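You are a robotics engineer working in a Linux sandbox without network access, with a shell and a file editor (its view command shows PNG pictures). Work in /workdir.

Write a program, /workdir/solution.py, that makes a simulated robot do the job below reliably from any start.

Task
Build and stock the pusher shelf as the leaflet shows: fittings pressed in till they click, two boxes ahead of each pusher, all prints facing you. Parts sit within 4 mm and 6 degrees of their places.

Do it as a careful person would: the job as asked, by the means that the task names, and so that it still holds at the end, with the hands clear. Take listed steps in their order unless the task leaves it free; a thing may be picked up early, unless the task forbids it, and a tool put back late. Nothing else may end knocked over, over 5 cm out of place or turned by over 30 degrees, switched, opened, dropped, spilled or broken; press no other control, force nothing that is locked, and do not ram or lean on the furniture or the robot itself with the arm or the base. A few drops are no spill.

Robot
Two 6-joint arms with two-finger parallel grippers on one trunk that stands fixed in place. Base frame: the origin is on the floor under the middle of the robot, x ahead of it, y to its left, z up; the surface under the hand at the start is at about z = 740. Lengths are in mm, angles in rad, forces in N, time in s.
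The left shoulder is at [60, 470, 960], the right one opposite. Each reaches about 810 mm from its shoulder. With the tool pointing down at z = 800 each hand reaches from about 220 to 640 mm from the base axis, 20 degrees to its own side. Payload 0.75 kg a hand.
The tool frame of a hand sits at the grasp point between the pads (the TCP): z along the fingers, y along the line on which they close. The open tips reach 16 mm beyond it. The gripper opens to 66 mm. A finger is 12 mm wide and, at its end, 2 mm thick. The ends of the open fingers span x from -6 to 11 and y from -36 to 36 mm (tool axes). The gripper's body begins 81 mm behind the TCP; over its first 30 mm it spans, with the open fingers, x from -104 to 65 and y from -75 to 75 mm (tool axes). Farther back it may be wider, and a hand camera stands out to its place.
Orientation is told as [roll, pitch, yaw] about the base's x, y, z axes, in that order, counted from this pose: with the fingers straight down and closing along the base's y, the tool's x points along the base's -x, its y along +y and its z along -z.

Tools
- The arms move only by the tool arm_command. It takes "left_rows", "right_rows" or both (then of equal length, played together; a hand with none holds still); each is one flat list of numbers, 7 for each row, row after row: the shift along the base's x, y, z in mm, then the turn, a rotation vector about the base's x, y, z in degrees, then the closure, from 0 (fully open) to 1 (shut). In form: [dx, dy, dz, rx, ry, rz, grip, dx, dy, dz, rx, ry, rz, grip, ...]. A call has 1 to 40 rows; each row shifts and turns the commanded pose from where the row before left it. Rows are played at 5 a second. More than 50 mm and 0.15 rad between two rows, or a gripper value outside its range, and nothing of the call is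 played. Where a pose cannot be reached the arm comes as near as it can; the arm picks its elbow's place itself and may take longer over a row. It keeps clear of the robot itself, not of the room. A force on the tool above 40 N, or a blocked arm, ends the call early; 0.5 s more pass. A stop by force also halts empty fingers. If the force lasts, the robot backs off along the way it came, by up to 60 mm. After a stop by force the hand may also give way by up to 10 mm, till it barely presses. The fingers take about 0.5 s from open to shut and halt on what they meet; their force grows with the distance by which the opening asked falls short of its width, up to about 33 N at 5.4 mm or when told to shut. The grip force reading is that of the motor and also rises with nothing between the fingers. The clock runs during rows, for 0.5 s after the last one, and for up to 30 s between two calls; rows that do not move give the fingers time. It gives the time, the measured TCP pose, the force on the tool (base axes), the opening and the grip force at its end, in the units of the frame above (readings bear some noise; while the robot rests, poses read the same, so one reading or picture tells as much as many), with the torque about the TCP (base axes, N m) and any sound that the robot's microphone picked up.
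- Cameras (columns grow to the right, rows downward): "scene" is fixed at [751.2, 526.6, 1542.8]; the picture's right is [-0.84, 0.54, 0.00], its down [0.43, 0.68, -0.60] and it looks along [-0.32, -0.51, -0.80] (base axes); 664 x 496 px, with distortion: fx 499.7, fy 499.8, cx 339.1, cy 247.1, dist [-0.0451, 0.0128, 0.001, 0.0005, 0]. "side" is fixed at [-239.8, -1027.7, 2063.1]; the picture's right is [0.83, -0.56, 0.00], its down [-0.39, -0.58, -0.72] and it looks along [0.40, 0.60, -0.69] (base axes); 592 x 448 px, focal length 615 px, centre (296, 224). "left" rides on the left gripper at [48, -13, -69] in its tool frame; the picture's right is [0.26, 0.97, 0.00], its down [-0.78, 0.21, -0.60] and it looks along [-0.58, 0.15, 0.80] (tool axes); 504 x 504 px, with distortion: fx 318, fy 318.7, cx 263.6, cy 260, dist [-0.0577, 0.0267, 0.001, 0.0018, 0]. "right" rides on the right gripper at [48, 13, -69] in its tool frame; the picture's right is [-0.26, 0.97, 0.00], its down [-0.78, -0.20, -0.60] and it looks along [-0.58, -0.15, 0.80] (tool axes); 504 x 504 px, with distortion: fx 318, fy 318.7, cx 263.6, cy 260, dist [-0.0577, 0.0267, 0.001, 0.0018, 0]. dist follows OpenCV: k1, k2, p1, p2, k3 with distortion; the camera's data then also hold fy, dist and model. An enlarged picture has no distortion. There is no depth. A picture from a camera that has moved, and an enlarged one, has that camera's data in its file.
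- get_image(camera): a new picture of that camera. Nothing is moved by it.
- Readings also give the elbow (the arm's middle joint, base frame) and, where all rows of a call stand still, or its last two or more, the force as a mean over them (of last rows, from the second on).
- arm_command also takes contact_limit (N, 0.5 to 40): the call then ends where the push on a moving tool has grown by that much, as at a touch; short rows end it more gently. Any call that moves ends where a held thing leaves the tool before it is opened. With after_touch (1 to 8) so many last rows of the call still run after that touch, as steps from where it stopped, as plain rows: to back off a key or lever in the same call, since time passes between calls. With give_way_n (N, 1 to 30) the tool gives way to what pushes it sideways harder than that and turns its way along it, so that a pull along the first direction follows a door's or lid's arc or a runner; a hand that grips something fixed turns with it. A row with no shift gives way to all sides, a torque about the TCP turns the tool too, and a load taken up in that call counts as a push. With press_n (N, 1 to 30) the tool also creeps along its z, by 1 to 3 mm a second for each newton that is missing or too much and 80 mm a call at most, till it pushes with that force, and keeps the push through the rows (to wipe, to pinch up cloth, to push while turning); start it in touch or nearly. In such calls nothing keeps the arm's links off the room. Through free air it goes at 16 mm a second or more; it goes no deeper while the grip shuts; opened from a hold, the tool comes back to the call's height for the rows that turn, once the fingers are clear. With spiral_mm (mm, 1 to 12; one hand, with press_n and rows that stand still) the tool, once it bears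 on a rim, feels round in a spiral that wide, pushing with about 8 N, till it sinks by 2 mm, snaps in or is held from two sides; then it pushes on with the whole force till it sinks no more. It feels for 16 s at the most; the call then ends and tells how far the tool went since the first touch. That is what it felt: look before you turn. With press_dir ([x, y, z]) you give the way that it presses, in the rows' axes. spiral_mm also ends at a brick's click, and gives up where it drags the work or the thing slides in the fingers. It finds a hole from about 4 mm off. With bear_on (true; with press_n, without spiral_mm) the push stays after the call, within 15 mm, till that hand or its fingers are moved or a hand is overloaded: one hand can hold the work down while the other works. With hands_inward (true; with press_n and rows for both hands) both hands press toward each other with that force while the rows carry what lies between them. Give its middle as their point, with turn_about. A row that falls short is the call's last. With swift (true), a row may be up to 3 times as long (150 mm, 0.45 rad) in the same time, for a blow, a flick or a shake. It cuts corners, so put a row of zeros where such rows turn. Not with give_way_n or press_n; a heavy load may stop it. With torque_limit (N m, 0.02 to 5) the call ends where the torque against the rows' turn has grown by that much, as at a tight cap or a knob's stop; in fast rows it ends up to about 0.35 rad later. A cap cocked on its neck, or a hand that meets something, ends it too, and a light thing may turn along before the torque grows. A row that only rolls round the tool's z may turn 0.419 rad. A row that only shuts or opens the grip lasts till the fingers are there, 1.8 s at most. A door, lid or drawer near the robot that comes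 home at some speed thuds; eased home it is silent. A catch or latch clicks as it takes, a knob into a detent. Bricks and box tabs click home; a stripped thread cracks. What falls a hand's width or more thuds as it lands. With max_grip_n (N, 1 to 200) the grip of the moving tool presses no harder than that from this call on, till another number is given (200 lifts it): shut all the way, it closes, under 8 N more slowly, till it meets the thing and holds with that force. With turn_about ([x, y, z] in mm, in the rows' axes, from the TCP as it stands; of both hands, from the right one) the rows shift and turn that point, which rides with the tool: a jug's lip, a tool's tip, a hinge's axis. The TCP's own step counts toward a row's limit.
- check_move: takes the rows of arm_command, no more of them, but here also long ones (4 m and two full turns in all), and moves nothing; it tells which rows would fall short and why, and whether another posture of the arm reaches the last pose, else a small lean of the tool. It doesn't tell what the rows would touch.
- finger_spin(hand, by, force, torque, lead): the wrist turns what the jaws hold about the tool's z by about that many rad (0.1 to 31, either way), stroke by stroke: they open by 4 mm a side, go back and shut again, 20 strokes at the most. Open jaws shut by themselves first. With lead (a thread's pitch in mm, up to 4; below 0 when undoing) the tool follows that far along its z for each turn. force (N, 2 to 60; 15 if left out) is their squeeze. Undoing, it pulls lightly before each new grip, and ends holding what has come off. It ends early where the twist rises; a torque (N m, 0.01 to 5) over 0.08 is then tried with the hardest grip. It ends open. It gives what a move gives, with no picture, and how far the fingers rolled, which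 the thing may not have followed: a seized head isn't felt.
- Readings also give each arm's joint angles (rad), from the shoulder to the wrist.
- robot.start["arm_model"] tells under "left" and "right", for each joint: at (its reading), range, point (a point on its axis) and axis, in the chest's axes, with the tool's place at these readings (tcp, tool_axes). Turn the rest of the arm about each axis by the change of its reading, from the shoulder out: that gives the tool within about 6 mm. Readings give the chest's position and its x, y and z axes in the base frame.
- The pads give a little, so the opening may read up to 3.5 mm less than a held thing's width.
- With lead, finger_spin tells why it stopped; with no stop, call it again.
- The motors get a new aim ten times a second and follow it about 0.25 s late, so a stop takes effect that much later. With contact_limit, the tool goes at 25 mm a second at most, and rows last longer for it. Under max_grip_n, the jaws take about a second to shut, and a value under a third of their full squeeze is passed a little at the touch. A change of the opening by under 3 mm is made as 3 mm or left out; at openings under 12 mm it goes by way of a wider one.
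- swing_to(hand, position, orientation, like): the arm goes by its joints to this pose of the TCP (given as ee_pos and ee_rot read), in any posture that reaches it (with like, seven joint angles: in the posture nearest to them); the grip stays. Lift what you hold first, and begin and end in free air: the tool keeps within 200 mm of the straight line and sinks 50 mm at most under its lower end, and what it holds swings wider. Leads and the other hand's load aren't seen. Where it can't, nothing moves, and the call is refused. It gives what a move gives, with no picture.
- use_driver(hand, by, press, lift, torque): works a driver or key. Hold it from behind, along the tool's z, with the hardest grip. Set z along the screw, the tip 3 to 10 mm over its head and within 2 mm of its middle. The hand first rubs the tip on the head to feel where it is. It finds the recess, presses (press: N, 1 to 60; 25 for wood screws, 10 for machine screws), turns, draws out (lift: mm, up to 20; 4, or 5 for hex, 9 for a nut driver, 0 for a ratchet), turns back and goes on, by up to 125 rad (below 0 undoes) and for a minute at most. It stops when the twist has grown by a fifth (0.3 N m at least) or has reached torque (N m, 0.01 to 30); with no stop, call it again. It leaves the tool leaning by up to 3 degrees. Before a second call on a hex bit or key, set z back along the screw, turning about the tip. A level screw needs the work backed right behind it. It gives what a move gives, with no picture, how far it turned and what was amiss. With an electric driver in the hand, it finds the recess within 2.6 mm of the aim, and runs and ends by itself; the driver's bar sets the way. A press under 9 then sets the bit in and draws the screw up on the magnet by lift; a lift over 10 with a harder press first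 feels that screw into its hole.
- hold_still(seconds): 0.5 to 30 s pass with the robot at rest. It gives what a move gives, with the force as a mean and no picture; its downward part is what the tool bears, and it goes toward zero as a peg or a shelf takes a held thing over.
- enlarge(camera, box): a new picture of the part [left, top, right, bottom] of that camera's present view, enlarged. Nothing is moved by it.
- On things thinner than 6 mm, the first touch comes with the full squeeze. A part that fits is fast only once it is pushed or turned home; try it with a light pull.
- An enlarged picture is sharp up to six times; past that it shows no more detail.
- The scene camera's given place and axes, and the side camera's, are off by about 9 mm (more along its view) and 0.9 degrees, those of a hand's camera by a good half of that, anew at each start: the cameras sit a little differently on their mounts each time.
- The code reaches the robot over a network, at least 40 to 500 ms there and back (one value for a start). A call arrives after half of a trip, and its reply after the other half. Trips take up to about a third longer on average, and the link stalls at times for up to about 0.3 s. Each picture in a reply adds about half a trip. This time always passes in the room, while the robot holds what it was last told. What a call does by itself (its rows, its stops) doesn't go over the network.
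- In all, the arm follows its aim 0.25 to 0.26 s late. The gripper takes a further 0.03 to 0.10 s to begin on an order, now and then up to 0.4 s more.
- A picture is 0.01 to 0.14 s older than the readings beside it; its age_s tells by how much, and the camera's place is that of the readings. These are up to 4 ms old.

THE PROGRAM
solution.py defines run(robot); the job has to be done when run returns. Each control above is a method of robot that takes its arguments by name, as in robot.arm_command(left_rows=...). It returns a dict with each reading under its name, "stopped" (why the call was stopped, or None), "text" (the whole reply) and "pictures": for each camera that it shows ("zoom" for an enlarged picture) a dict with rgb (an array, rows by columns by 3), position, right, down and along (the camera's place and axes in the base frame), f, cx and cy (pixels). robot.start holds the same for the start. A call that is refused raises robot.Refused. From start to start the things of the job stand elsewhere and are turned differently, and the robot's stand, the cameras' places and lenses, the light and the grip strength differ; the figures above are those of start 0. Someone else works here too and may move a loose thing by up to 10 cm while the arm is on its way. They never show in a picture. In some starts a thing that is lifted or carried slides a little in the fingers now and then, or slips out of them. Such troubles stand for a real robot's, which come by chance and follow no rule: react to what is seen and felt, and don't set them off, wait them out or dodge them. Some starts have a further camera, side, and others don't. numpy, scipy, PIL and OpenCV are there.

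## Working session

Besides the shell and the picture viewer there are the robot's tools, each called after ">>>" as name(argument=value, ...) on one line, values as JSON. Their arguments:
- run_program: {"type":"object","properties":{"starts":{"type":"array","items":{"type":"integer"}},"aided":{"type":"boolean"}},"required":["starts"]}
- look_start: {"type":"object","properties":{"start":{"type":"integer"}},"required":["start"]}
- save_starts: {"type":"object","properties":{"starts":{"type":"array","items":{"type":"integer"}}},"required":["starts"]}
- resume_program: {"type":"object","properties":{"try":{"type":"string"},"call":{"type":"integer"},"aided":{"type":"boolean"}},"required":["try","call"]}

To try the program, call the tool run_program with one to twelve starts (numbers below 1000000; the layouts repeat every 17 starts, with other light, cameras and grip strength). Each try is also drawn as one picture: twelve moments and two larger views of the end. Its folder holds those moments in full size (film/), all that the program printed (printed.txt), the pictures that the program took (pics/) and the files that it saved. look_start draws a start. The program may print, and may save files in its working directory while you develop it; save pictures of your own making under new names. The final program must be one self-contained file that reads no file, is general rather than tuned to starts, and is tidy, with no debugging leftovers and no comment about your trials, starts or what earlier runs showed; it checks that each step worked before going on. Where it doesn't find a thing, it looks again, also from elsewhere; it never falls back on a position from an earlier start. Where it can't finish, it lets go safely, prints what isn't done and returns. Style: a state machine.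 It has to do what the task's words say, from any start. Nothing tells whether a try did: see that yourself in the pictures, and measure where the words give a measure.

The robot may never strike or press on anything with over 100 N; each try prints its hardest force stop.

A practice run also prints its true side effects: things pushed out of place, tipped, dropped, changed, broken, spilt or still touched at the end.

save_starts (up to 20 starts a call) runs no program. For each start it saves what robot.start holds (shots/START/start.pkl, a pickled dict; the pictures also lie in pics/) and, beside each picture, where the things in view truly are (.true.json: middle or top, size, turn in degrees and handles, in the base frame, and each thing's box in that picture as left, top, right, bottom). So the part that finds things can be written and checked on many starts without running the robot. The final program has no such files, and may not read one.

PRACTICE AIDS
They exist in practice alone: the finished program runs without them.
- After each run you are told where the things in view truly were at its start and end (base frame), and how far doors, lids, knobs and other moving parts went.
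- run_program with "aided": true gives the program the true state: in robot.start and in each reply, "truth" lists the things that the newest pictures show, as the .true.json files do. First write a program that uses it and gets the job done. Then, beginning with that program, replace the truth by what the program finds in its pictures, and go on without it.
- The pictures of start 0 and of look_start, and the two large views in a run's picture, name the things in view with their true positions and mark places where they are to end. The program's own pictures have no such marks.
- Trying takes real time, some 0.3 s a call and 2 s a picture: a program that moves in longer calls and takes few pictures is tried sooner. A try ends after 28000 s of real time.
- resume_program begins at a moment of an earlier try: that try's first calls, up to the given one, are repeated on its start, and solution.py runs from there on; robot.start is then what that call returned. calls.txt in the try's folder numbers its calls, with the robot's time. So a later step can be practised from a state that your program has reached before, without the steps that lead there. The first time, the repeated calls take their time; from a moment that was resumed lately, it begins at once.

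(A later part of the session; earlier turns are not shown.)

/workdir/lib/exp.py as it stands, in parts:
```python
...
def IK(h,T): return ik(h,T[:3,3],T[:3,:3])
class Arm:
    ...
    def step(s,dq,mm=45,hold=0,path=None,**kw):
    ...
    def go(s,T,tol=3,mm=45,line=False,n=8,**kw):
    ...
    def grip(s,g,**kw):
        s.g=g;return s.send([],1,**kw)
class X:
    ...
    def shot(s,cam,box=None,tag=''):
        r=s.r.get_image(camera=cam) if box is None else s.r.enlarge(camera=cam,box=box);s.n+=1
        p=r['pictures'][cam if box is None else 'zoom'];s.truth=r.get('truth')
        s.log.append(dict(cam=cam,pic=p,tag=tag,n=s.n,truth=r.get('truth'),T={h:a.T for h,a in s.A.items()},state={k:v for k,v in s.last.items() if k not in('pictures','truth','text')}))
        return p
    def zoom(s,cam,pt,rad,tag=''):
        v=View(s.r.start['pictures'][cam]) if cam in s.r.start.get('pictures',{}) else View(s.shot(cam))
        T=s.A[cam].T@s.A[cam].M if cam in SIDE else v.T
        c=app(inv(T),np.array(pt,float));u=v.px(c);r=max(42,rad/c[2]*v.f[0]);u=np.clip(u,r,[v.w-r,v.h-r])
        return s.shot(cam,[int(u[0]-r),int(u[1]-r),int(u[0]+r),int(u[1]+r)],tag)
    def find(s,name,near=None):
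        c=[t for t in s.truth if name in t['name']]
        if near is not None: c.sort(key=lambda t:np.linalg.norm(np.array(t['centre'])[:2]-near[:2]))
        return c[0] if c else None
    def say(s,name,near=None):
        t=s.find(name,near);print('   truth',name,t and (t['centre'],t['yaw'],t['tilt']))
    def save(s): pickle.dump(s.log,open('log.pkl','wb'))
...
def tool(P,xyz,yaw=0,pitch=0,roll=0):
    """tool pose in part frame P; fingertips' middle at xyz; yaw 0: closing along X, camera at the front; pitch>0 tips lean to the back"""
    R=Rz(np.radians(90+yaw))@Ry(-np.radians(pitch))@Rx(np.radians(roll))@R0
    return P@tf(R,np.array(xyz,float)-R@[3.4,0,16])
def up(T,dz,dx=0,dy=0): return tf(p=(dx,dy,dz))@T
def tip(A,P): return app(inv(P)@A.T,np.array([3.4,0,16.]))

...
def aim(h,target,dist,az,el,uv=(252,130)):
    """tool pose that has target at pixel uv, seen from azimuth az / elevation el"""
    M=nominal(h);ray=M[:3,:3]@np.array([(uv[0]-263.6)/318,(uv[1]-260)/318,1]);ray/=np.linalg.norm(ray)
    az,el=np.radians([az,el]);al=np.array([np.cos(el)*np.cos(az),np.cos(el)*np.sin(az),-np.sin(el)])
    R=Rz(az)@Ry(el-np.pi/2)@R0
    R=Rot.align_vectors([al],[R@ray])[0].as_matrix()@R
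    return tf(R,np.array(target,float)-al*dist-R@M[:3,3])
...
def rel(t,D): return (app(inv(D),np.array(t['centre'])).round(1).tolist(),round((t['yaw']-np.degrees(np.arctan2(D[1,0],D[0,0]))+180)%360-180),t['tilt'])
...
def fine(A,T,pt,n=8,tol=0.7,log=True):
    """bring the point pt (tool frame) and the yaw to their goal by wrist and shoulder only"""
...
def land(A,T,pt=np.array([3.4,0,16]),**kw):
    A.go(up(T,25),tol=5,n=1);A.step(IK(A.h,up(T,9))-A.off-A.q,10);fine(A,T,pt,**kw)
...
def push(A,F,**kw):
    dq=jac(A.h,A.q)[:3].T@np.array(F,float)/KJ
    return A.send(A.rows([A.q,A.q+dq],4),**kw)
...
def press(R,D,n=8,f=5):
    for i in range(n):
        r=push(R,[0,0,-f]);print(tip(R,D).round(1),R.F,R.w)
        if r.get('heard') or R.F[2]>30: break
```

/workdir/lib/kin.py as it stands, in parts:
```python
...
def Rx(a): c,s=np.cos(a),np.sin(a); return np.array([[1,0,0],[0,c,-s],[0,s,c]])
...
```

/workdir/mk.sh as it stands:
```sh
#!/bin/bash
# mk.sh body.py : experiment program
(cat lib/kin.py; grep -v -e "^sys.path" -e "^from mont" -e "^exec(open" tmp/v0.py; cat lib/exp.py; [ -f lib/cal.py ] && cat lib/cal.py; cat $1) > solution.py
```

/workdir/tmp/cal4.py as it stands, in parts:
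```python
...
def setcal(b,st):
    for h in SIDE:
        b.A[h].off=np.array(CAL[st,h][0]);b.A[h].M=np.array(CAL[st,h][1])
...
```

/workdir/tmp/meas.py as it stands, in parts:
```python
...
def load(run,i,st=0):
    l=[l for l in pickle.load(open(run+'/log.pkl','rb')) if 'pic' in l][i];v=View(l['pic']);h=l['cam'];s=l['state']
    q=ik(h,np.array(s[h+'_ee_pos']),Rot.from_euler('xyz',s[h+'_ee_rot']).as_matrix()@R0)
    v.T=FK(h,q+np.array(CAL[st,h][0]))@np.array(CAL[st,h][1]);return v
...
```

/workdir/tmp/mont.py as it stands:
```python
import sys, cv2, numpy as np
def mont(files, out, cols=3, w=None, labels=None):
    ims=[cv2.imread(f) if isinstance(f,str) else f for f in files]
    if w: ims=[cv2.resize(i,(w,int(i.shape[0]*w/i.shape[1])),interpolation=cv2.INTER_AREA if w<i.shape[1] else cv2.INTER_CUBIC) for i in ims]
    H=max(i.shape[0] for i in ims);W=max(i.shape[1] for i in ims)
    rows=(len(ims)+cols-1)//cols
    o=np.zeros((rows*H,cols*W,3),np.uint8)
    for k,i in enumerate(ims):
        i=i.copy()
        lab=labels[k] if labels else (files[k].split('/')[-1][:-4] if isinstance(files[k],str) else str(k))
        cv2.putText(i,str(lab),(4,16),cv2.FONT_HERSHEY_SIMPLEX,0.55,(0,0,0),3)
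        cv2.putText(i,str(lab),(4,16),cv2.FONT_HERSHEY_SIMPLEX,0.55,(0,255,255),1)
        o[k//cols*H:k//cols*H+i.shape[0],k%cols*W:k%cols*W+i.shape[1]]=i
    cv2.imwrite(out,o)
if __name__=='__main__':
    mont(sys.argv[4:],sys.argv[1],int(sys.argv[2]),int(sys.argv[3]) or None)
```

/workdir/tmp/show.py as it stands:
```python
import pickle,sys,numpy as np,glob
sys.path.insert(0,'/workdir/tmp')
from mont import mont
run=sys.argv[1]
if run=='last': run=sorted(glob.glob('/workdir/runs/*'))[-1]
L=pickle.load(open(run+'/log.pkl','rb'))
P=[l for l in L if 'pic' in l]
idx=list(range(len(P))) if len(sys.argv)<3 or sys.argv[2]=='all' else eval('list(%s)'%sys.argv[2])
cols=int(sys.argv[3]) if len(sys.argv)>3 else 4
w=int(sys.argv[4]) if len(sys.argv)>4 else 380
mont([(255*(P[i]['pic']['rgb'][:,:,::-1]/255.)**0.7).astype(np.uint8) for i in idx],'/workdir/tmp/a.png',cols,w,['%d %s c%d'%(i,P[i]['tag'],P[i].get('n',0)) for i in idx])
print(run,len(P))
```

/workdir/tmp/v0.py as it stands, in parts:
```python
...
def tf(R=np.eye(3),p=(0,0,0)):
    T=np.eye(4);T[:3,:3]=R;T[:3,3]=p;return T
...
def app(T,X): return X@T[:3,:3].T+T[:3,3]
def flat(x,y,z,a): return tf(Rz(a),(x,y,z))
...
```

View /workdir/tmp/a.png

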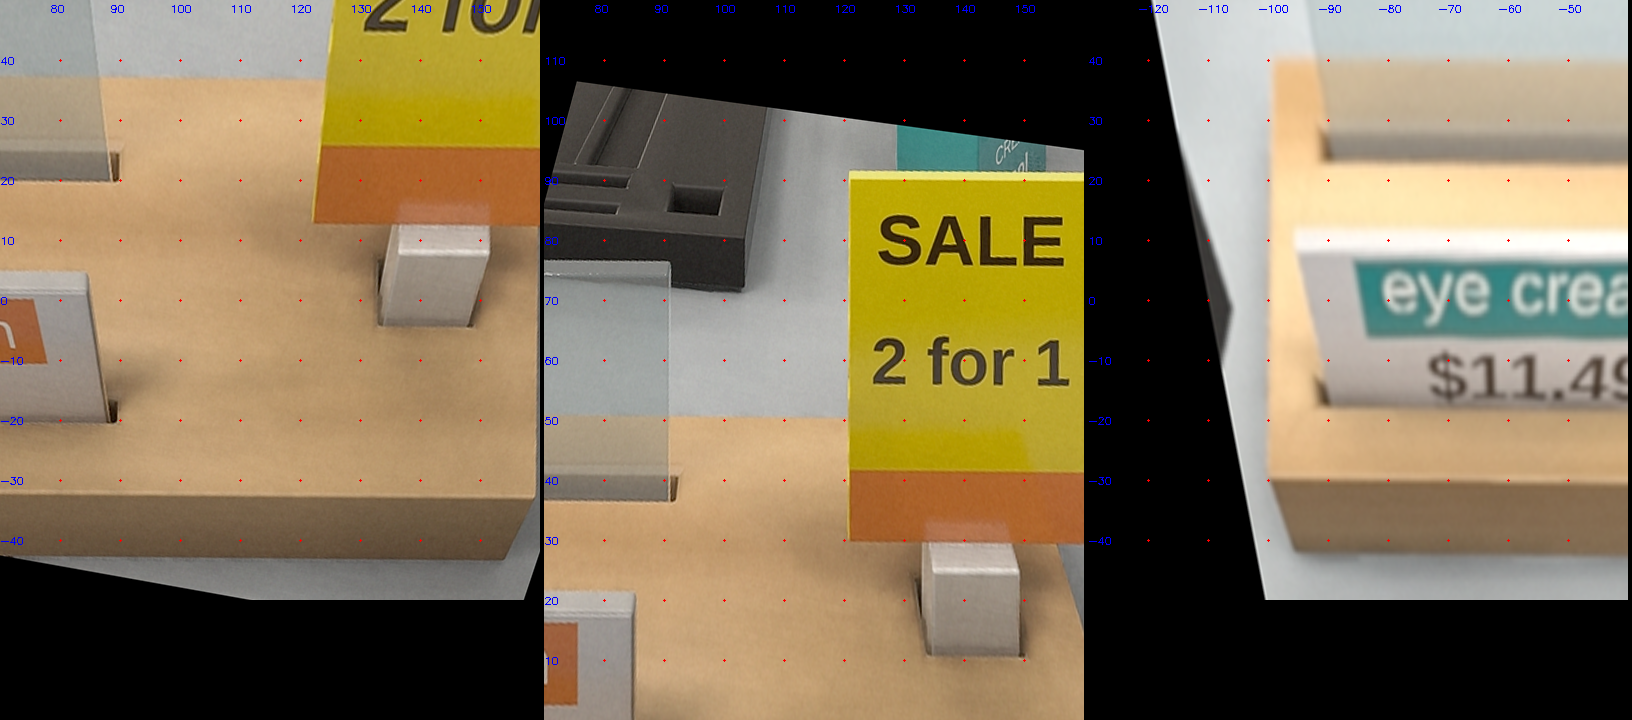

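```bash
cd /workdir
cat > tmp/e.py <<'EOF'
def run(robot):
    b=X(robot);setcal(b,0);L,R=b.A['left'],b.A['right']
    b.last=robot.hold_still(seconds=0.5);R.g=0.75
    try:
        D=flat(490,-30,741,np.radians(-89));c=app(D,np.array([-14,-81,50.]))
        R.go(up(R.T,40),n=0)
        P=flat(287,-49,741,np.radians(-84))
        T=tool(P,(0,0,42-9),90);R.go(up(T,120),n=0);land(R,T,n=4);R.grip(1);print(R.w,tip(R,P));d=42-tip(R,P)[2]
        R.go(up(R.T,70),n=0,line=True)
        def at(y,z,a): return D@tf(Rx(np.radians(a)),(-14,y,z))@tool(np.eye(4),(0,0,36-d),90)
        T=at(-81,20,13);R.go(up(T,40),n=0);land(R,T,pt=np.array([3.4,0,16+36-d]),n=6)
        def st(): b.zoom('left',c,70);print(tip(R,D),R.F,R.w,rel(b.find('strip',c),D))
        st();b.shot('right')
    finally: b.save()
EOF
./mk.sh tmp/e.py
```

```text
(no output)
```

>>> resume_program(try="031_start0", call=173, aided=true)

```text
start 0: the program ran to its end; ended at 241 s after 19 calls; force stops 0; side effects: push strip is still touched; picture: runs/032_start0/film.png
truly, at the start (base frame, mm): pusher shelf deck middle [493.0, -25.0, 748.0], turned -90.0 degrees; eye cream box middle [364.0, 176.0, 781.0], turned -174.0 degrees; eye cream box middle [455.0, -206.0, 781.0], turned -36.0 degrees; neck cream box middle [609.0, 360.0, 781.0], turned 85.0 degrees; neck cream box middle [392.0, -316.0, 781.0], turned 159.0 degrees; hand cream box middle [335.0, 313.0, 781.0], turned 103.0 degrees; hand cream box middle [294.0, -343.0, 781.0], turned -167.0 degrees; price strip middle [288.0, -48.0, 764.0], turned -84.0 degrees; lane divider middle [557.0, 194.0, 745.0], turned 132.0 degrees; lane divider middle [629.0, 57.0, 745.0], turned -3.0 degrees; lane divider middle [411.0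, 274.0, 745.0], turned 162.0 degrees; lane divider middle [533.0, 292.0, 762.0], turned -86.0 degrees; front fence middle [328.0, -44.0, 771.0], turned -84.0 degrees; pusher track middle [585.0, -178.0, 750.0], turned 97.0 degrees; pusher track middle [570.0, -254.0, 750.0], turned -96.0 degrees; pusher track middle [498.0, -364.0, 751.0], turned -155.0 degrees
truly, at the end (base frame, mm): pusher shelf deck middle [490.0, -30.0, 748.0], turned -89.0 degrees; eye cream box middle [364.0, 176.0, 781.0], turned -174.0 degrees; eye cream box middle [466.0, -74.0, 801.0], turned -89.0 degrees; neck cream box middle [609.0, 360.0, 781.0], turned 85.0 degrees; neck cream box middle [438.0, -75.0, 805.0], turned -89.0 degrees; hand cream box middle [335.0, 313.0, 781.0], turned 103.0 degrees; hand cream box middle [294.0, -343.0, 781.0], turned -167.0 degrees; price strip middle [404.0, -16.0, 777.0], turned -88.0 degrees; lane divider middle [557.0, 194.0, 745.0], turned 132.0 degrees; lane divider middle [629.0, 57.0, 745.0], turned -3.0 degrees; lane divider middle [411.0, 274.0, 745.0], turned 162.0 degrees; lane divider middle [533.0, 292.0, 762.0], turned -86.0 degrees; front fence middle [421.0, -17.0, 773.0], turned -89.0 degrees; pusher track middle [585.0, -178.0, 750.0], turned 97.0 degrees; pusher track middle [499.0, -71.0, 762.0], turned -89.0 degrees; pusher track middle [498.0, -364.0, 751.0], turned -155.0 degrees
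fine [ 1.7  1.5 -7.1  0.1] [-0.2 -1.2 -3.2  0. ] [ 0.2 -0.8 -1.3 -0.1] [-1.2  0.9 -0.5  0. ] [0.3 0.7 0. ]
1.9 [ 1.24  0.35 32.89]
fine [ 0.2  1.1 -8.7  0.4] [ 1.8  1.8 -0.4  0.2] [-0.7 -0.1 -0.2 -0.4] [-0.1 -0.   0.7 -0.2] [-0.1  0.3 -0.2]
[-13.96 -87.08  45.47] [1.1 2.2 1.2] 1.9 ([-15.5, -85.7, 36.0], 1, 13)
```

```bash
cd /workdir; python3 tmp/show.py last all 3 500; cat runs/032_start0/calls.txt | tail -1
```

```text
/workdir/runs/032_start0 3
192 241.0 s get_image
```

View /workdir/tmp/a.png

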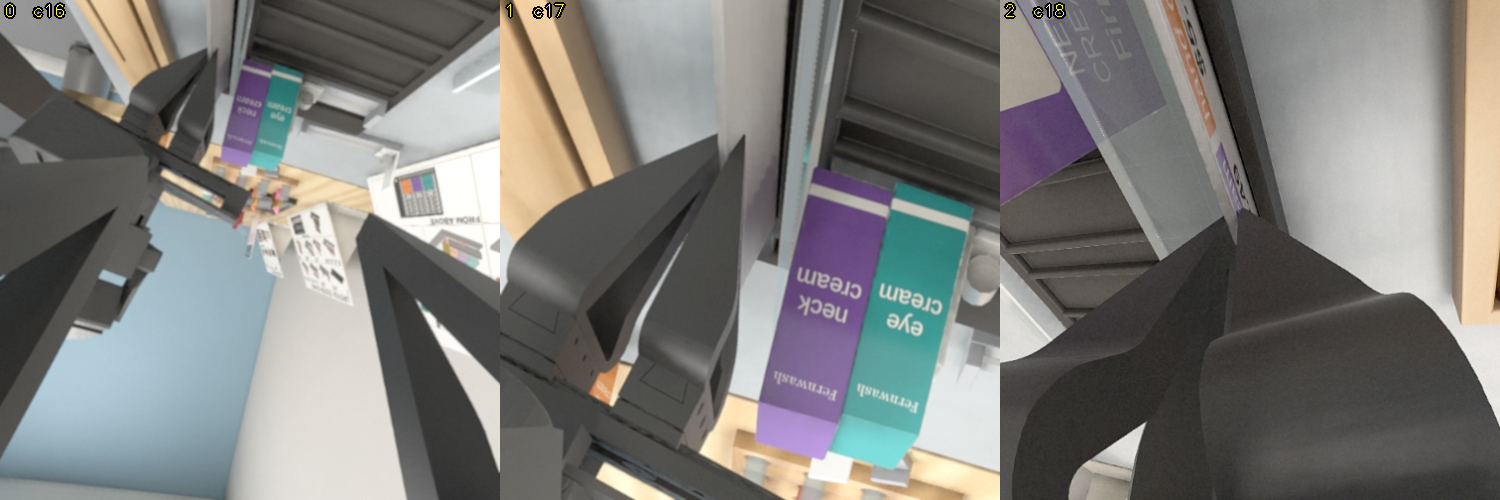

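```bash
cd /workdir; cat > tmp/e.py <<'EOF'
def run(robot):
    b=X(robot);setcal(b,0);L,R=b.A['left'],b.A['right']
    b.last=robot.hold_still(seconds=0.5);R.g=1
    try:
        D=flat(490,-30,741,np.radians(-89));c=app(D,np.array([-14,-81,50.]))
        def st(): b.shot('left');print(tip(R,D),R.F,R.w,rel(b.find('strip',c),D))
        def mv(d): R.step(IK('right',tf(p=D[:3,:3]@np.array(d,float))@R.T)-R.off-R.q,3)
        mv((1,0.5,-3));st();mv((0,0,-3));st();push(R,[0,0,-3]);st()
        mv((0,3,-2));st();mv((0,2,-2));st()
        for i in range(6):
            r=push(R,[0,0,-5]);st()
            if r.get('heard'): break
        b.zoom('left',c,70);b.say('deck')
    finally: b.save()
EOF
./mk.sh tmp/e.py
```

```text
(no output)
```

>>> resume_program(try="032_start0", call=192, aided=true)

```text
start 0: the program ran to its end; ended at 262 s after 25 calls; force stops 0; side effects: push strip is still touched; picture: runs/033_start0/film.png
truly, at the start (base frame, mm): pusher shelf deck middle [493.0, -25.0, 748.0], turned -90.0 degrees; eye cream box middle [364.0, 176.0, 781.0], turned -174.0 degrees; eye cream box middle [455.0, -206.0, 781.0], turned -36.0 degrees; neck cream box middle [609.0, 360.0, 781.0], turned 85.0 degrees; neck cream box middle [392.0, -316.0, 781.0], turned 159.0 degrees; hand cream box middle [335.0, 313.0, 781.0], turned 103.0 degrees; hand cream box middle [294.0, -343.0, 781.0], turned -167.0 degrees; price strip middle [288.0, -48.0, 764.0], turned -84.0 degrees; lane divider middle [557.0, 194.0, 745.0], turned 132.0 degrees; lane divider middle [629.0, 57.0, 745.0], turned -3.0 degrees; lane divider middle [411.0, 274.0, 745.0], turned 162.0 degrees; lane divider middle [533.0, 292.0, 762.0], turned -86.0 degrees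; front fence middle [328.0, -44.0, 771.0], turned -84.0 degrees; pusher track middle [585.0, -178.0, 750.0], turned 97.0 degrees; pusher track middle [570.0, -254.0, 750.0], turned -96.0 degrees; pusher track middle [498.0, -364.0, 751.0], turned -155.0 degrees
truly, at the end (base frame, mm): pusher shelf deck middle [490.0, -30.0, 748.0], turned -89.0 degrees; eye cream box middle [364.0, 176.0, 781.0], turned -174.0 degrees; eye cream box middle [466.0, -74.0, 801.0], turned -89.0 degrees; neck cream box middle [609.0, 360.0, 781.0], turned 85.0 degrees; neck cream box middle [438.0, -75.0, 804.0], turned -89.0 degrees; hand cream box middle [335.0, 313.0, 781.0], turned 103.0 degrees; hand cream box middle [294.0, -343.0, 781.0], turned -167.0 degrees; price strip middle [407.0, -18.0, 764.0], turned -89.0 degrees; lane divider middle [557.0, 194.0, 745.0], turned 132.0 degrees; lane divider middle [629.0, 57.0, 745.0], turned -3.0 degrees; lane divider middle [411.0, 274.0, 745.0], turned 162.0 degrees; lane divider middle [533.0, 292.0, 762.0], turned -86.0 degrees; front fence middle [421.0, -17.0, 773.0], turned -89.0 degrees; pusher track middle [585.0, -178.0, 750.0], turned 97.0 degrees; pusher track middle [499.0, -71.0, 762.0], turned -89.0 degrees; pusher track middle [498.0, -364.0, 751.0], turned -155.0 degrees
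[-12.55 -86.73  40.67] [-0.8 -3.5  3.8] 1.9 ([-14.5, -85.8, 31.0], 1, 14)
[-12.08 -86.16  39.78] [-0.9 -2.9  2.6] 1.9 ([-13.5, -84.8, 28.0], 0, 14)
[-11.64 -85.96  37.48] [1.1 1.5 6.2] 1.9 ([-13.5, -84.8, 28.0], 0, 14)
[-11.85 -85.44  36.09] [-2.4 -4.3  9.3] 1.9 ([-13.5, -83.8, 26.0], 0, 14)
[-12.16 -85.19  35.58] [-4.  -5.7 10.4] 1.9 ([-13.5, -83.8, 26.0], 0, 13)
[-12.12 -84.74  34.78] [-3.4 -5.2 16.1] 1.9 ([-13.5, -83.8, 25.0], 0, 13)
[-12.24 -84.23  33.39] [ 0.  -1.3 18.7] 1.9 ([-14.5, -83.8, 24.0], 0, 12)
[-12.22 -83.83  32.48] [-1.7 -3.1 21.3] 1.9 ([-13.4, -82.8, 23.0], 0, 11)
[-12.13 -83.51  32.08] [ 0.9  2.7 27.3] 1.9 ([-13.4, -82.8, 23.0], 0, 11)
[-12.16 -83.64  31.98] [ 0.8  3.3 31. ] 1.9 ([-13.4, -82.8, 23.0], 0, 11)
[-12.17 -83.87  31.68] [-0.4 -2.3 31.7] 1.9 ([-13.4, -82.8, 23.0], 0, 11)
   truth deck ([490.0, -30.0, 748.0], -89.0, 0)
```

```bash
cd /workdir; tail -15 runs/033_start0/calls.txt | head -4; cat > tmp/e.py <<'EOF'
def run(robot):
    b=X(robot);setcal(b,0);L,R=b.A['left'],b.A['right']
    b.last=robot.hold_still(seconds=0.5);R.g=1
    try:
        D=flat(490,-30,741,np.radians(-89));c=app(D,np.array([-14,-81,50.]))
        def st(): b.shot('left');print(tip(R,D),R.F,R.w,rel(b.find('strip',c),D))
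        st();push(R,[0,0,10]);R.grip(0.85);st();R.go(R.T@tf(p=(0,0,-90)),n=0,line=True);st()
        R.g=1;T=tool(D,(-14,-82,45),0,pitch=15);R.go(T@tf(p=(0,0,-90)),n=0);R.go(T@tf(p=(0,0,-20)),n=0,line=True);fine(R,T,np.array([3.4,0,16]),n=4);st();b.zoom('left',c,70)
        for i in range(7):
            r=push(R,[0,0,-5]);st()
            if r.get('heard'): break
        R.go(R.T@tf(p=(0,0,-90)),n=0,line=True)
        P=flat(287,-49,741,np.radians(-84))@tf(p=(142,20,0));R.g=0.7
        T=tool(P,(0,0,90-15),90);R.go(up(T,80),n=0);b.shot('right');land(R,T,n=4);b.shot('right');R.grip(1);print(R.w,tip(R,P));d=tip(R,P)[2]
        R.go(up(R.T,60),n=0,line=True);b.shot('right')
        T=tool(D,(98,-74.8,d+16),90);R.go(up(T,45),n=0);land(R,T,pt=np.array([3.4,0,16+d]),n=6);b.shot('right')
        L.go(aim('left',app(D,np.array([98,-75,30.])),300,-50,30),n=0);b.zoom('left',app(D,np.array([98,-75,40.])),70)
    finally: b.save()
EOF
./mk.sh tmp/e.py
```

```text
203 250.3 s get_image
204 251.8 s arm_command
205 252.1 s get_image
206 253.7 s arm_command
```

>>> resume_program(try="033_start0", call=205, aided=true)

```text
start 0: the program ran to its end; ended at 310 s after 51 calls; force stops 0; side effects: push flag is still touched; picture: runs/034_start0/film.png
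truly, at the start (base frame, mm): pusher shelf deck middle [493.0, -25.0, 748.0], turned -90.0 degrees; eye cream box middle [364.0, 176.0, 781.0], turned -174.0 degrees; eye cream box middle [455.0, -206.0, 781.0], turned -36.0 degrees; neck cream box middle [609.0, 360.0, 781.0], turned 85.0 degrees; neck cream box middle [392.0, -316.0, 781.0], turned 159.0 degrees; hand cream box middle [335.0, 313.0, 781.0], turned 103.0 degrees; hand cream box middle [294.0, -343.0, 781.0], turned -167.0 degrees; price strip middle [288.0, -48.0, 764.0], turned -84.0 degrees; lane divider middle [557.0, 194.0, 745.0], turned 132.0 degrees; lane divider middle [629.0, 57.0, 745.0], turned -3.0 degrees; lane divider middle [411.0, 274.0, 745.0], turned 162.0 degrees; lane divider middle [533.0, 292.0, 762.0], turned -86.0 degrees; front fence middle [328.0, -44.0, 771.0], turned -84.0 degrees; pusher track middle [585.0, -178.0, 750.0], turned 97.0 degrees; pusher track middle [570.0, -254.0, 750.0], turned -96.0 degrees; pusher track middle [498.0, -364.0, 751.0], turned -155.0 degrees
truly, at the end (base frame, mm): pusher shelf deck middle [490.0, -30.0, 748.0], turned -89.0 degrees; eye cream box middle [364.0, 176.0, 781.0], turned -174.0 degrees; eye cream box middle [466.0, -74.0, 801.0], turned -89.0 degrees; neck cream box middle [609.0, 360.0, 781.0], turned 85.0 degrees; neck cream box middle [438.0, -75.0, 804.0], turned -89.0 degrees; hand cream box middle [335.0, 313.0, 781.0], turned 103.0 degrees; hand cream box middle [294.0, -343.0, 781.0], turned -167.0 degrees; price strip middle [410.0, -17.0, 764.0], turned -89.0 degrees; lane divider middle [557.0, 194.0, 745.0], turned 132.0 degrees; lane divider middle [629.0, 57.0, 745.0], turned -3.0 degrees; lane divider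 middle [411.0, 274.0, 745.0], turned 162.0 degrees; lane divider middle [533.0, 292.0, 762.0], turned -86.0 degrees; front fence middle [421.0, -17.0, 773.0], turned -89.0 degrees; pusher track middle [585.0, -178.0, 750.0], turned 97.0 degrees; pusher track middle [499.0, -71.0, 762.0], turned -89.0 degrees; pusher track middle [498.0, -364.0, 751.0], turned -155.0 degrees
[-12.13 -84.57  33.88] [-2.3 -3.2 13.5] 1.9 ([-13.5, -83.8, 24.0], 0, 12)
[-12.14 -83.66  32.19] [-0.9  0.1  1.4] 9.9 ([-13.4, -81.8, 23.0], 0, 5)
[  -9.54 -104.31  108.22] [ 0.3 -0.6 -2.9] 9.9 ([-13.4, -81.8, 23.0], 0, 4)
fine [  7.2   2.4 -18.6   0.7] [ 1.9  1.3 -5.6 -0.2] [-0.7  0.1 -1.4 -0.1] [-0.3 -0.4  0.5  0.4] [-0.3  0.   0.3]
[-14.35 -81.68  44.45] [-4.1 -6.   1.2] 0.0 ([-13.4, -81.8, 23.0], 0, 4)
[-14.91 -81.52  42.66] [0.4 2.9 4.6] 0.0 ([-13.4, -81.8, 23.0], 0, 4)
[-15.05 -81.76  42.37] [ 1.4  2.1 11. ] 0.0 ([-14.4, -81.8, 23.0], 0, 5)
[-15.15 -82.63  42.17] [-0.8 -1.9 15. ] 0.0 ([-13.4, -81.8, 23.0], 0, 7)
[-15.16 -82.83  42.07] [ 0.1  1.7 17. ] 0.0 ([-13.4, -81.8, 23.0], 0, 7)
[-14.75 -83.6   42.17] [-2.1 -0.4 23. ] 0.0 ([-13.4, -82.8, 23.0], 0, 8)
[-14.79 -83.72  41.98] [ 0.3  1.5 29.6] 0.0 ([-13.4, -82.8, 23.0], 0, 9)
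[-14.8  -83.95  41.88] [-1.6 -3.2 33.5] 0.0 ([-13.4, -82.8, 23.0], 0, 9)
fine [ 0.8  0.5 -6.8  0.4] [ 0.8  0.1 -1.5 -0.3] [2.  0.6 1.1 0.1] [-0.5 -1.1  1.9  0.4] [0.2 0.5 0.3]
0.8 [-0.46 -0.36 72.95]
fine [ -3.3  -2.2 -10.9   0.2] [-0.1 -0.2 -3.8 -0.4] [ 1.   0.8  0.1 -0.2] [ 0.9  0.6  1.1 -0. ] [-0.4 -0.1  1.3  0.1] [ 0.  -0.4  1.4  0.1] [ 0.  -0.4  0.1]
```

```bash
cd /workdir; python3 tmp/show.py last "[5]+list(range(-6,0))" 4 480; cat runs/034_start0/calls.txt | tail -1
```

```text
/workdir/runs/034_start0 17
256 309.7 s enlarge
```

View /workdir/tmp/a.png

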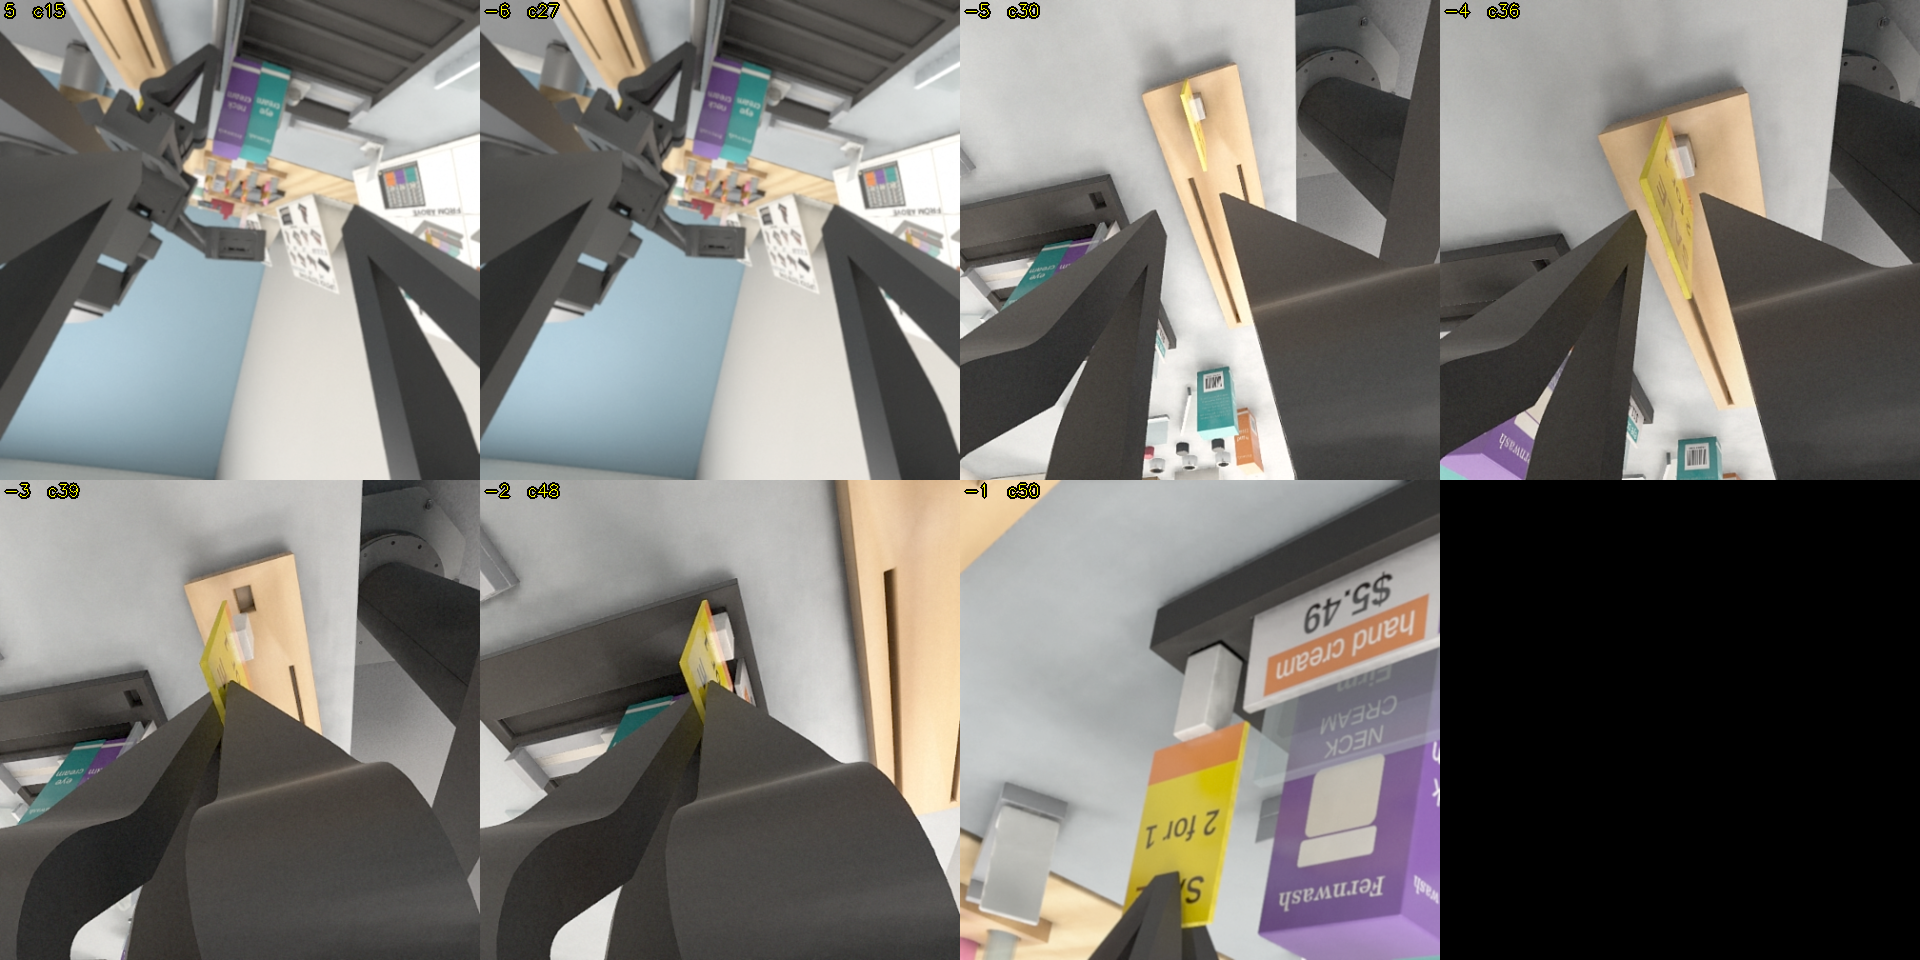

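```bash
cd /workdir; python3 - <<'EOF'
import pickle
L=[l for l in pickle.load(open('runs/004_start0/log.pkl','rb')) if 'pic' in l]
print([(i,l['tag']) for i,l in enumerate(L)][:16])
EOF
sed -n 205,225p runs/034_start0/calls.txt
cat > tmp/e.py <<'EOF'
def run(robot):
    b=X(robot);setcal(b,0);L,R=b.A['left'],b.A['right']
    b.last=robot.hold_still(seconds=0.5);R.g=1
    try:
        D=flat(490,-30,741,np.radians(-89));c=app(D,np.array([-14,-81,50.]))
        def st(): b.shot('left');print(tip(R,D),R.F,R.w,rel(b.find('strip',c),D))
        st();push(R,[0,0,-6]);st()
        for i in range(7):
            e=-80.2-tip(R,D)[1]
            r=push(R,[np.clip(2*e,-3,3),0,-4]);st()
            if r.get('heard'): break
    finally: b.save()
EOF
./mk.sh tmp/e.py; python3 tmp/show.py runs/004_start0 "range(8,14)" 3 600
```

```text
[(0, 'deck'), (1, 'deckc'), (2, 'deckc'), (3, 'deckc'), (4, 'deckc'), (5, 'deck'), (6, 'deck'), (7, 'leaf'), (8, 'leaf'), (9, 'leaf'), (10, 'leaf'), (11, 'leaf'), (12, 'leaf'), (13, 'leaf'), (14, 'leaf'), (15, 'leaf')]
205 252.1 s get_image
206 253.4 s hold_still
207 253.7 s get_image
208 255.6 s arm_command
209 256.7 s arm_command
210 257.0 s get_image
211 259.1 s arm_command
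212 259.4 s get_image
213 262.6 s arm_command
214 264.4 s arm_command
215 265.6 s arm_command
216 266.6 s arm_command
217 267.6 s arm_command
218 267.9 s get_image
219 268.2 s enlarge
220 269.7 s arm_command
221 270.0 s get_image
222 271.5 s arm_command
223 271.7 s get_image
224 273.2 s arm_command
225 273.5 s get_image
runs/004_start0 37
```

>>> resume_program(try="034_start0", call=219, aided=true)

```text
start 0: the program ran to its end; ended at 283 s after 18 calls; force stops 0; side effects: push strip is still touched; picture: runs/035_start0/film.png
truly, at the start (base frame, mm): pusher shelf deck middle [493.0, -25.0, 748.0], turned -90.0 degrees; eye cream box middle [364.0, 176.0, 781.0], turned -174.0 degrees; eye cream box middle [455.0, -206.0, 781.0], turned -36.0 degrees; neck cream box middle [609.0, 360.0, 781.0], turned 85.0 degrees; neck cream box middle [392.0, -316.0, 781.0], turned 159.0 degrees; hand cream box middle [335.0, 313.0, 781.0], turned 103.0 degrees; hand cream box middle [294.0, -343.0, 781.0], turned -167.0 degrees; price strip middle [288.0, -48.0, 764.0], turned -84.0 degrees; lane divider middle [557.0, 194.0, 745.0], turned 132.0 degrees; lane divider middle [629.0, 57.0, 745.0], turned -3.0 degrees; lane divider middle [411.0, 274.0, 745.0], turned 162.0 degrees; lane divider middle [533.0, 292.0, 762.0], turned -86.0 degrees; front fence middle [328.0, -44.0, 771.0], turned -84.0 degrees; pusher track middle [585.0, -178.0, 750.0], turned 97.0 degrees; pusher track middle [570.0, -254.0, 750.0], turned -96.0 degrees; pusher track middle [498.0, -364.0, 751.0], turned -155.0 degrees
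truly, at the end (base frame, mm): pusher shelf deck middle [490.0, -30.0, 748.0], turned -89.0 degrees; eye cream box middle [364.0, 176.0, 781.0], turned -174.0 degrees; eye cream box middle [466.0, -74.0, 801.0], turned -89.0 degrees; neck cream box middle [609.0, 360.0, 781.0], turned 85.0 degrees; neck cream box middle [438.0, -75.0, 804.0], turned -89.0 degrees; hand cream box middle [335.0, 313.0, 781.0], turned 103.0 degrees; hand cream box middle [294.0, -343.0, 781.0], turned -167.0 degrees; price strip middle [408.0, -18.0, 764.0], turned -89.0 degrees; lane divider middle [557.0, 194.0, 745.0], turned 132.0 degrees; lane divider middle [629.0, 57.0, 745.0], turned -3.0 degrees; lane divider middle [411.0, 274.0, 745.0], turned 162.0 degrees; lane divider middle [533.0, 292.0, 762.0], turned -86.0 degrees; front fence middle [421.0, -17.0, 773.0], turned -89.0 degrees; pusher track middle [585.0, -178.0, 750.0], turned 97.0 degrees; pusher track middle [499.0, -71.0, 762.0], turned -89.0 degrees; pusher track middle [498.0, -364.0, 751.0], turned -155.0 degrees
[-14.77 -81.53  44.56] [-4.5 -5.8  1.5] 0.0 ([-13.4, -81.8, 23.0], 0, 4)
[-15.51 -81.11  42.76] [1.4 1.9 5.4] 0.0 ([-13.4, -81.8, 23.0], 0, 5)
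[-15.47 -81.1   42.56] [-0.3  1.1 10.3] 0.0 ([-13.4, -81.8, 23.0], 0, 5)
[-15.46 -79.79  42.56] [ 1.3  2.5 14.6] 0.0 ([-13.4, -80.8, 23.0], 0, 1)
[-15.21 -81.62  42.36] [-1.9  0.9 15.4] 0.0 ([-13.4, -81.8, 23.0], 0, 6)
[-15.39 -80.76  42.36] [ 0.7  1.8 17.7] 0.0 ([-13.4, -81.8, 23.0], 0, 4)
[-15.4  -80.22  42.36] [-2.8  1.5 23.9] 0.0 ([-13.4, -80.8, 23.0], 0, 3)
[-15.4  -80.22  42.26] [-2.3  0.2 27.7] 0.0 ([-13.4, -80.8, 23.0], 0, 3)
[-15.39 -81.28  42.16] [-6.1 -4.2 29.6] 0.0 ([-13.4, -81.8, 23.0], 0, 5)
```

View /workdir/tmp/a.png

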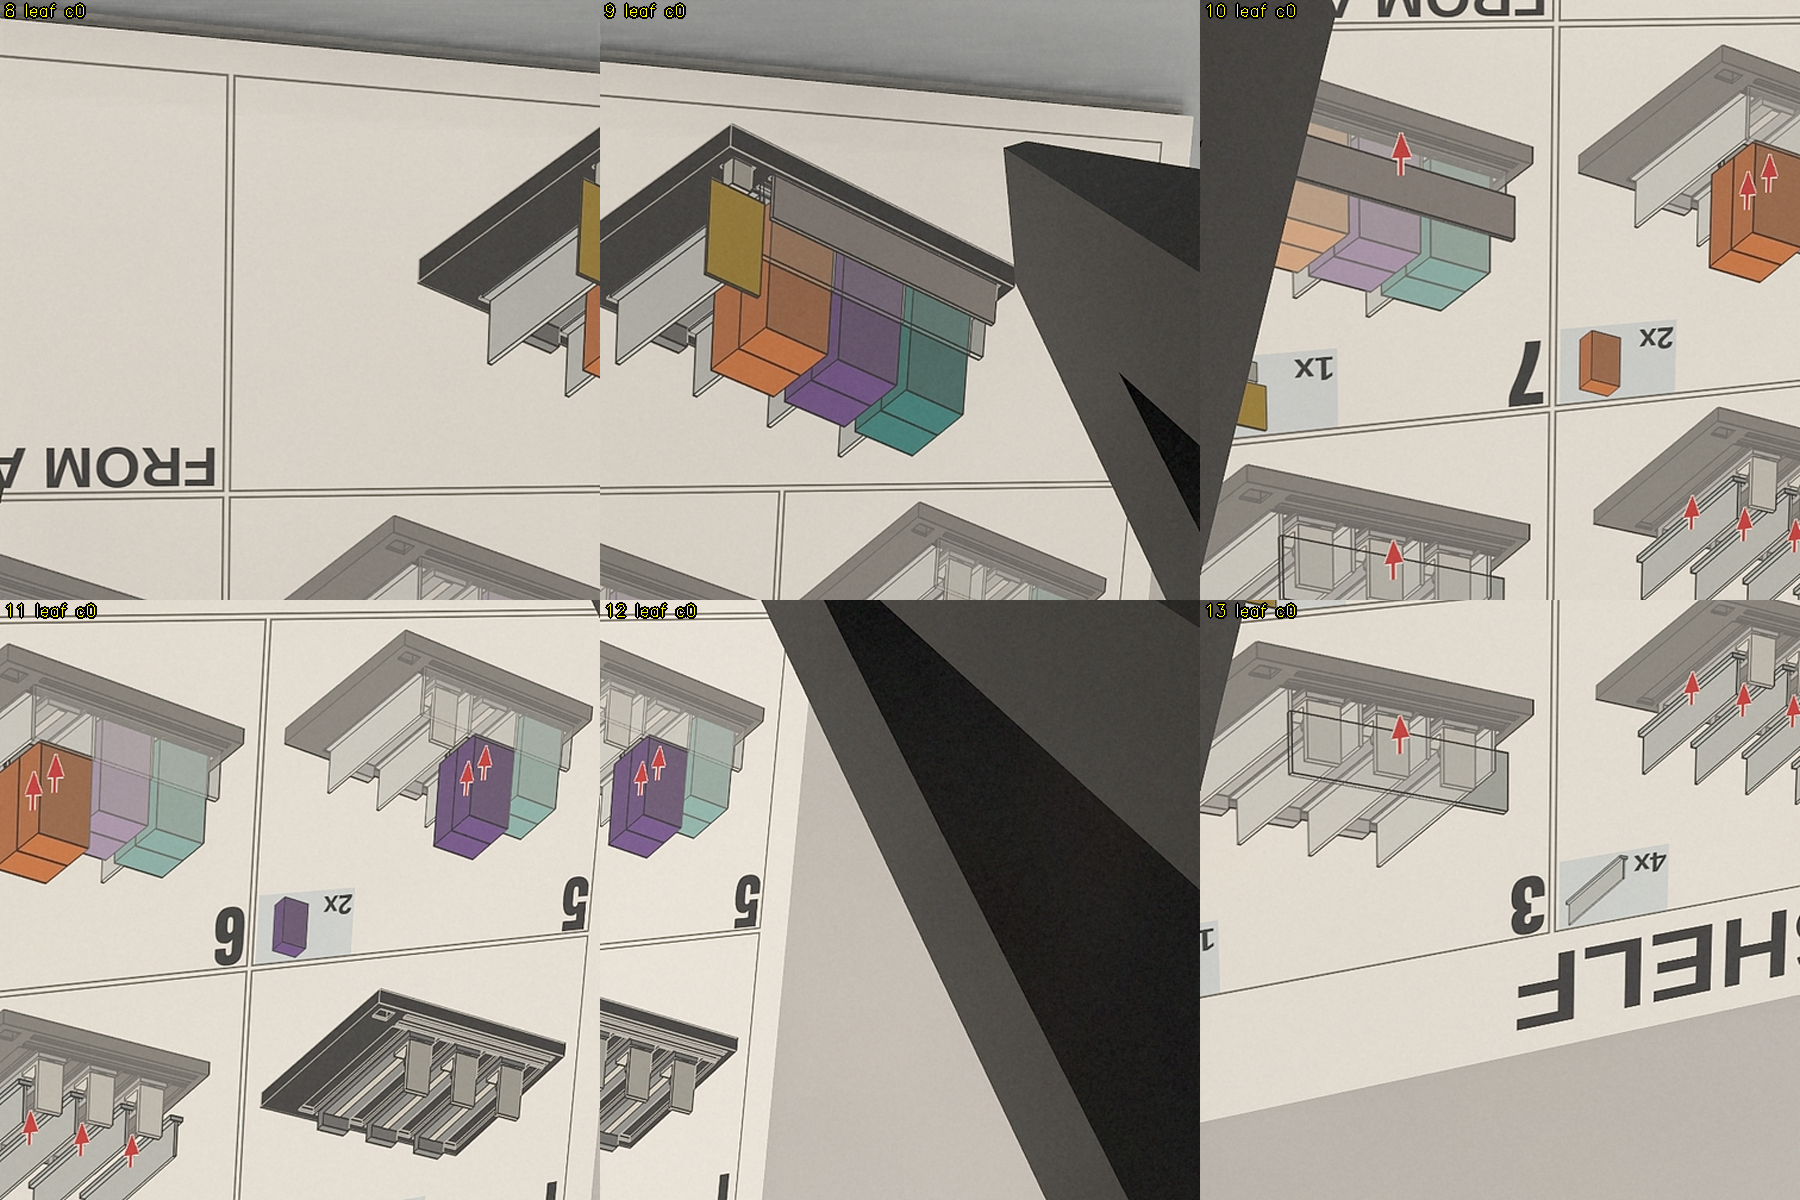

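```bash
cd /workdir; cat > tmp/e.py <<'EOF'
def run(robot):
    b=X(robot);setcal(b,0);L,R=b.A['left'],b.A['right']
    b.last=robot.hold_still(seconds=0.5);R.g=1
    try:
        D=flat(490,-30,741,np.radians(-89));c=app(D,np.array([98,-75,40.]))
        for i in range(2):
            R.step(IK('right',up(R.T,-4))-R.off-R.q,4);print(tip(R,D),R.F)
        press(R,D,8);b.zoom('left',c,70)
        push(R,[0,0,15]);R.grip(0.8);R.go(up(R.T,70),n=0,line=True);b.zoom('left',c,70);c=app(D,np.array([-14,-81,50.]))
        def st(): b.shot('left');print(tip(R,D),R.F,R.w,rel(b.find('strip',c),D))
        R.g=1;T=tool(D,(-14,-79.5,45),0,pitch=15);R.go(T@tf(p=(0,0,-90)),n=0);R.go(T@tf(p=(0,0,-20)),n=0,line=True);fine(R,T,np.array([3.4,0,16]),n=4);st()
        for i in range(11):
            r=push(R,[0,0,-4]);st()
            if r.get('heard') or r['stopped']: break
    finally: b.save()
EOF
./mk.sh tmp/e.py
```

```text
(no output)
```

>>> resume_program(try="034_start0", call=256, aided=true)

```text
start 0: the program ran to its end; ended at 352 s after 42 calls; force stops 1, the hardest at 40 N; side effects: none; picture: runs/036_start0/film.png
truly, at the start (base frame, mm): pusher shelf deck middle [493.0, -25.0, 748.0], turned -90.0 degrees; eye cream box middle [364.0, 176.0, 781.0], turned -174.0 degrees; eye cream box middle [455.0, -206.0, 781.0], turned -36.0 degrees; neck cream box middle [609.0, 360.0, 781.0], turned 85.0 degrees; neck cream box middle [392.0, -316.0, 781.0], turned 159.0 degrees; hand cream box middle [335.0, 313.0, 781.0], turned 103.0 degrees; hand cream box middle [294.0, -343.0, 781.0], turned -167.0 degrees; price strip middle [288.0, -48.0, 764.0], turned -84.0 degrees; lane divider middle [557.0, 194.0, 745.0], turned 132.0 degrees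; lane divider middle [629.0, 57.0, 745.0], turned -3.0 degrees; lane divider middle [411.0, 274.0, 745.0], turned 162.0 degrees; lane divider middle [533.0, 292.0, 762.0], turned -86.0 degrees; front fence middle [328.0, -44.0, 771.0], turned -84.0 degrees; pusher track middle [585.0, -178.0, 750.0], turned 97.0 degrees; pusher track middle [570.0, -254.0, 750.0], turned -96.0 degrees; pusher track middle [498.0, -364.0, 751.0], turned -155.0 degrees
truly, at the end (base frame, mm): pusher shelf deck middle [490.0, -30.0, 748.0], turned -89.0 degrees; eye cream box middle [364.0, 176.0, 781.0], turned -174.0 degrees; eye cream box middle [466.0, -74.0, 801.0], turned -89.0 degrees; neck cream box middle [609.0, 360.0, 781.0], turned 85.0 degrees; neck cream box middle [438.0, -75.0, 803.0], turned -89.0 degrees; hand cream box middle [335.0, 313.0, 781.0], turned 103.0 degrees; hand cream box middle [294.0, -343.0, 781.0], turned -167.0 degrees; price strip middle [409.0, -17.0, 764.0], turned -89.0 degrees; lane divider middle [557.0, 194.0, 745.0], turned 132.0 degrees; lane divider middle [629.0, 57.0, 745.0], turned -3.0 degrees; lane divider middle [411.0, 274.0, 745.0], turned 162.0 degrees; lane divider middle [533.0, 292.0, 762.0], turned -86.0 degrees; front fence middle [421.0, -17.0, 773.0], turned -89.0 degrees; pusher track middle [585.0, -178.0, 750.0], turned 97.0 degrees; pusher track middle [499.0, -71.0, 762.0], turned -89.0 degrees; pusher track middle [498.0, -364.0, 751.0], turned -155.0 degrees
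[ 98.09 -74.61  84.22] [1.7 0.4 4.4]
[ 98.48 -73.99  84.02] [ 1.4 -0.4 10. ]
[ 98.7 -73.7  83.6] [-3.2 -2.8 15. ] 0.8
[ 98.6 -73.6  83.5] [-1.8 -3.5 21.1] 0.8
[ 98.7 -73.5  83.5] [-1.7 -4.4 21.7] 0.8
[ 98.7 -73.1  83.2] [ 0.2 -1.  30.1] 0.8
   14 {'right hand out of reach, approached as far as the arm can': 'row 12 (row 12: the arm would meet the other arm; short by 10.0 mm and 0.14 rad)'}
fine [  5.9  -0.4 -19.8   0.5] [ 0.   2.5 -5.   0. ] [-0.1 -0.6 -2.8  0.1] [-1.5 -0.9 -1.8 -0.1] [-0.2 -0.1 -0.1]
[-14.88 -77.99  46.76] [-1.8 -3.2  1.4] 0.0 ([-14.4, -79.8, 23.0], 0, 4)
[-14.88 -78.36  44.86] [1.8 1.7 1.7] 0.0 ([-14.4, -79.8, 23.0], 0, 4)
[-13.84 -78.73  42.46] [-2.4 -3.4  5.8] 0.0 ([-14.4, -79.8, 23.0], 0, 4)
[-13.66 -80.05  42.37] [-0.9 -1.  10.1] 0.0 ([-14.4, -79.8, 23.0], 0, 2)
[-13.68 -79.71  42.27] [ 1.4  3.2 15.5] 0.0 ([-14.4, -79.8, 23.0], 0, 3)
[-14.01 -82.01  41.97] [ 0.8  2.6 18.7] 0.0 ([-14.4, -80.8, 23.0], 0, 2)
[-13.87 -83.44  41.76] [-2.2 -0.2 20.7] 0.0 ([-14.4, -81.8, 23.0], 0, 6)
[-13.68 -84.15  41.66] [-0.5  0.4 24.9] 0.0 ([-14.4, -81.8, 23.0], 0, 6)
[-13.73 -84.74  41.48] [-4.8 -3.6 29.3] 0.0 ([-14.4, -81.8, 23.0], 0, 8)
[-13.64 -84.88  41.38] [-2.6 -2.2 33.1] 0.0 ([-13.4, -81.8, 23.0], 0, 8)
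[-13.62 -85.13  41.28] [-5.1 -5.6 35.9] 0.0 ([-13.4, -82.8, 23.0], 0, 8)
   40 {'stopped': 'stopped in row 2 (right hand): the force on the tool passed its limit at 40 N (the reading'}
[-12.31 -84.32  42.17] [ 0.9 -0.5  0.4] 0.0 ([-14.4, -80.8, 23.0], 0, 3)
```

```bash
cd /workdir; python3 tmp/show.py last "[1,3]" 2 500
```

```text
/workdir/runs/036_start0 16
```

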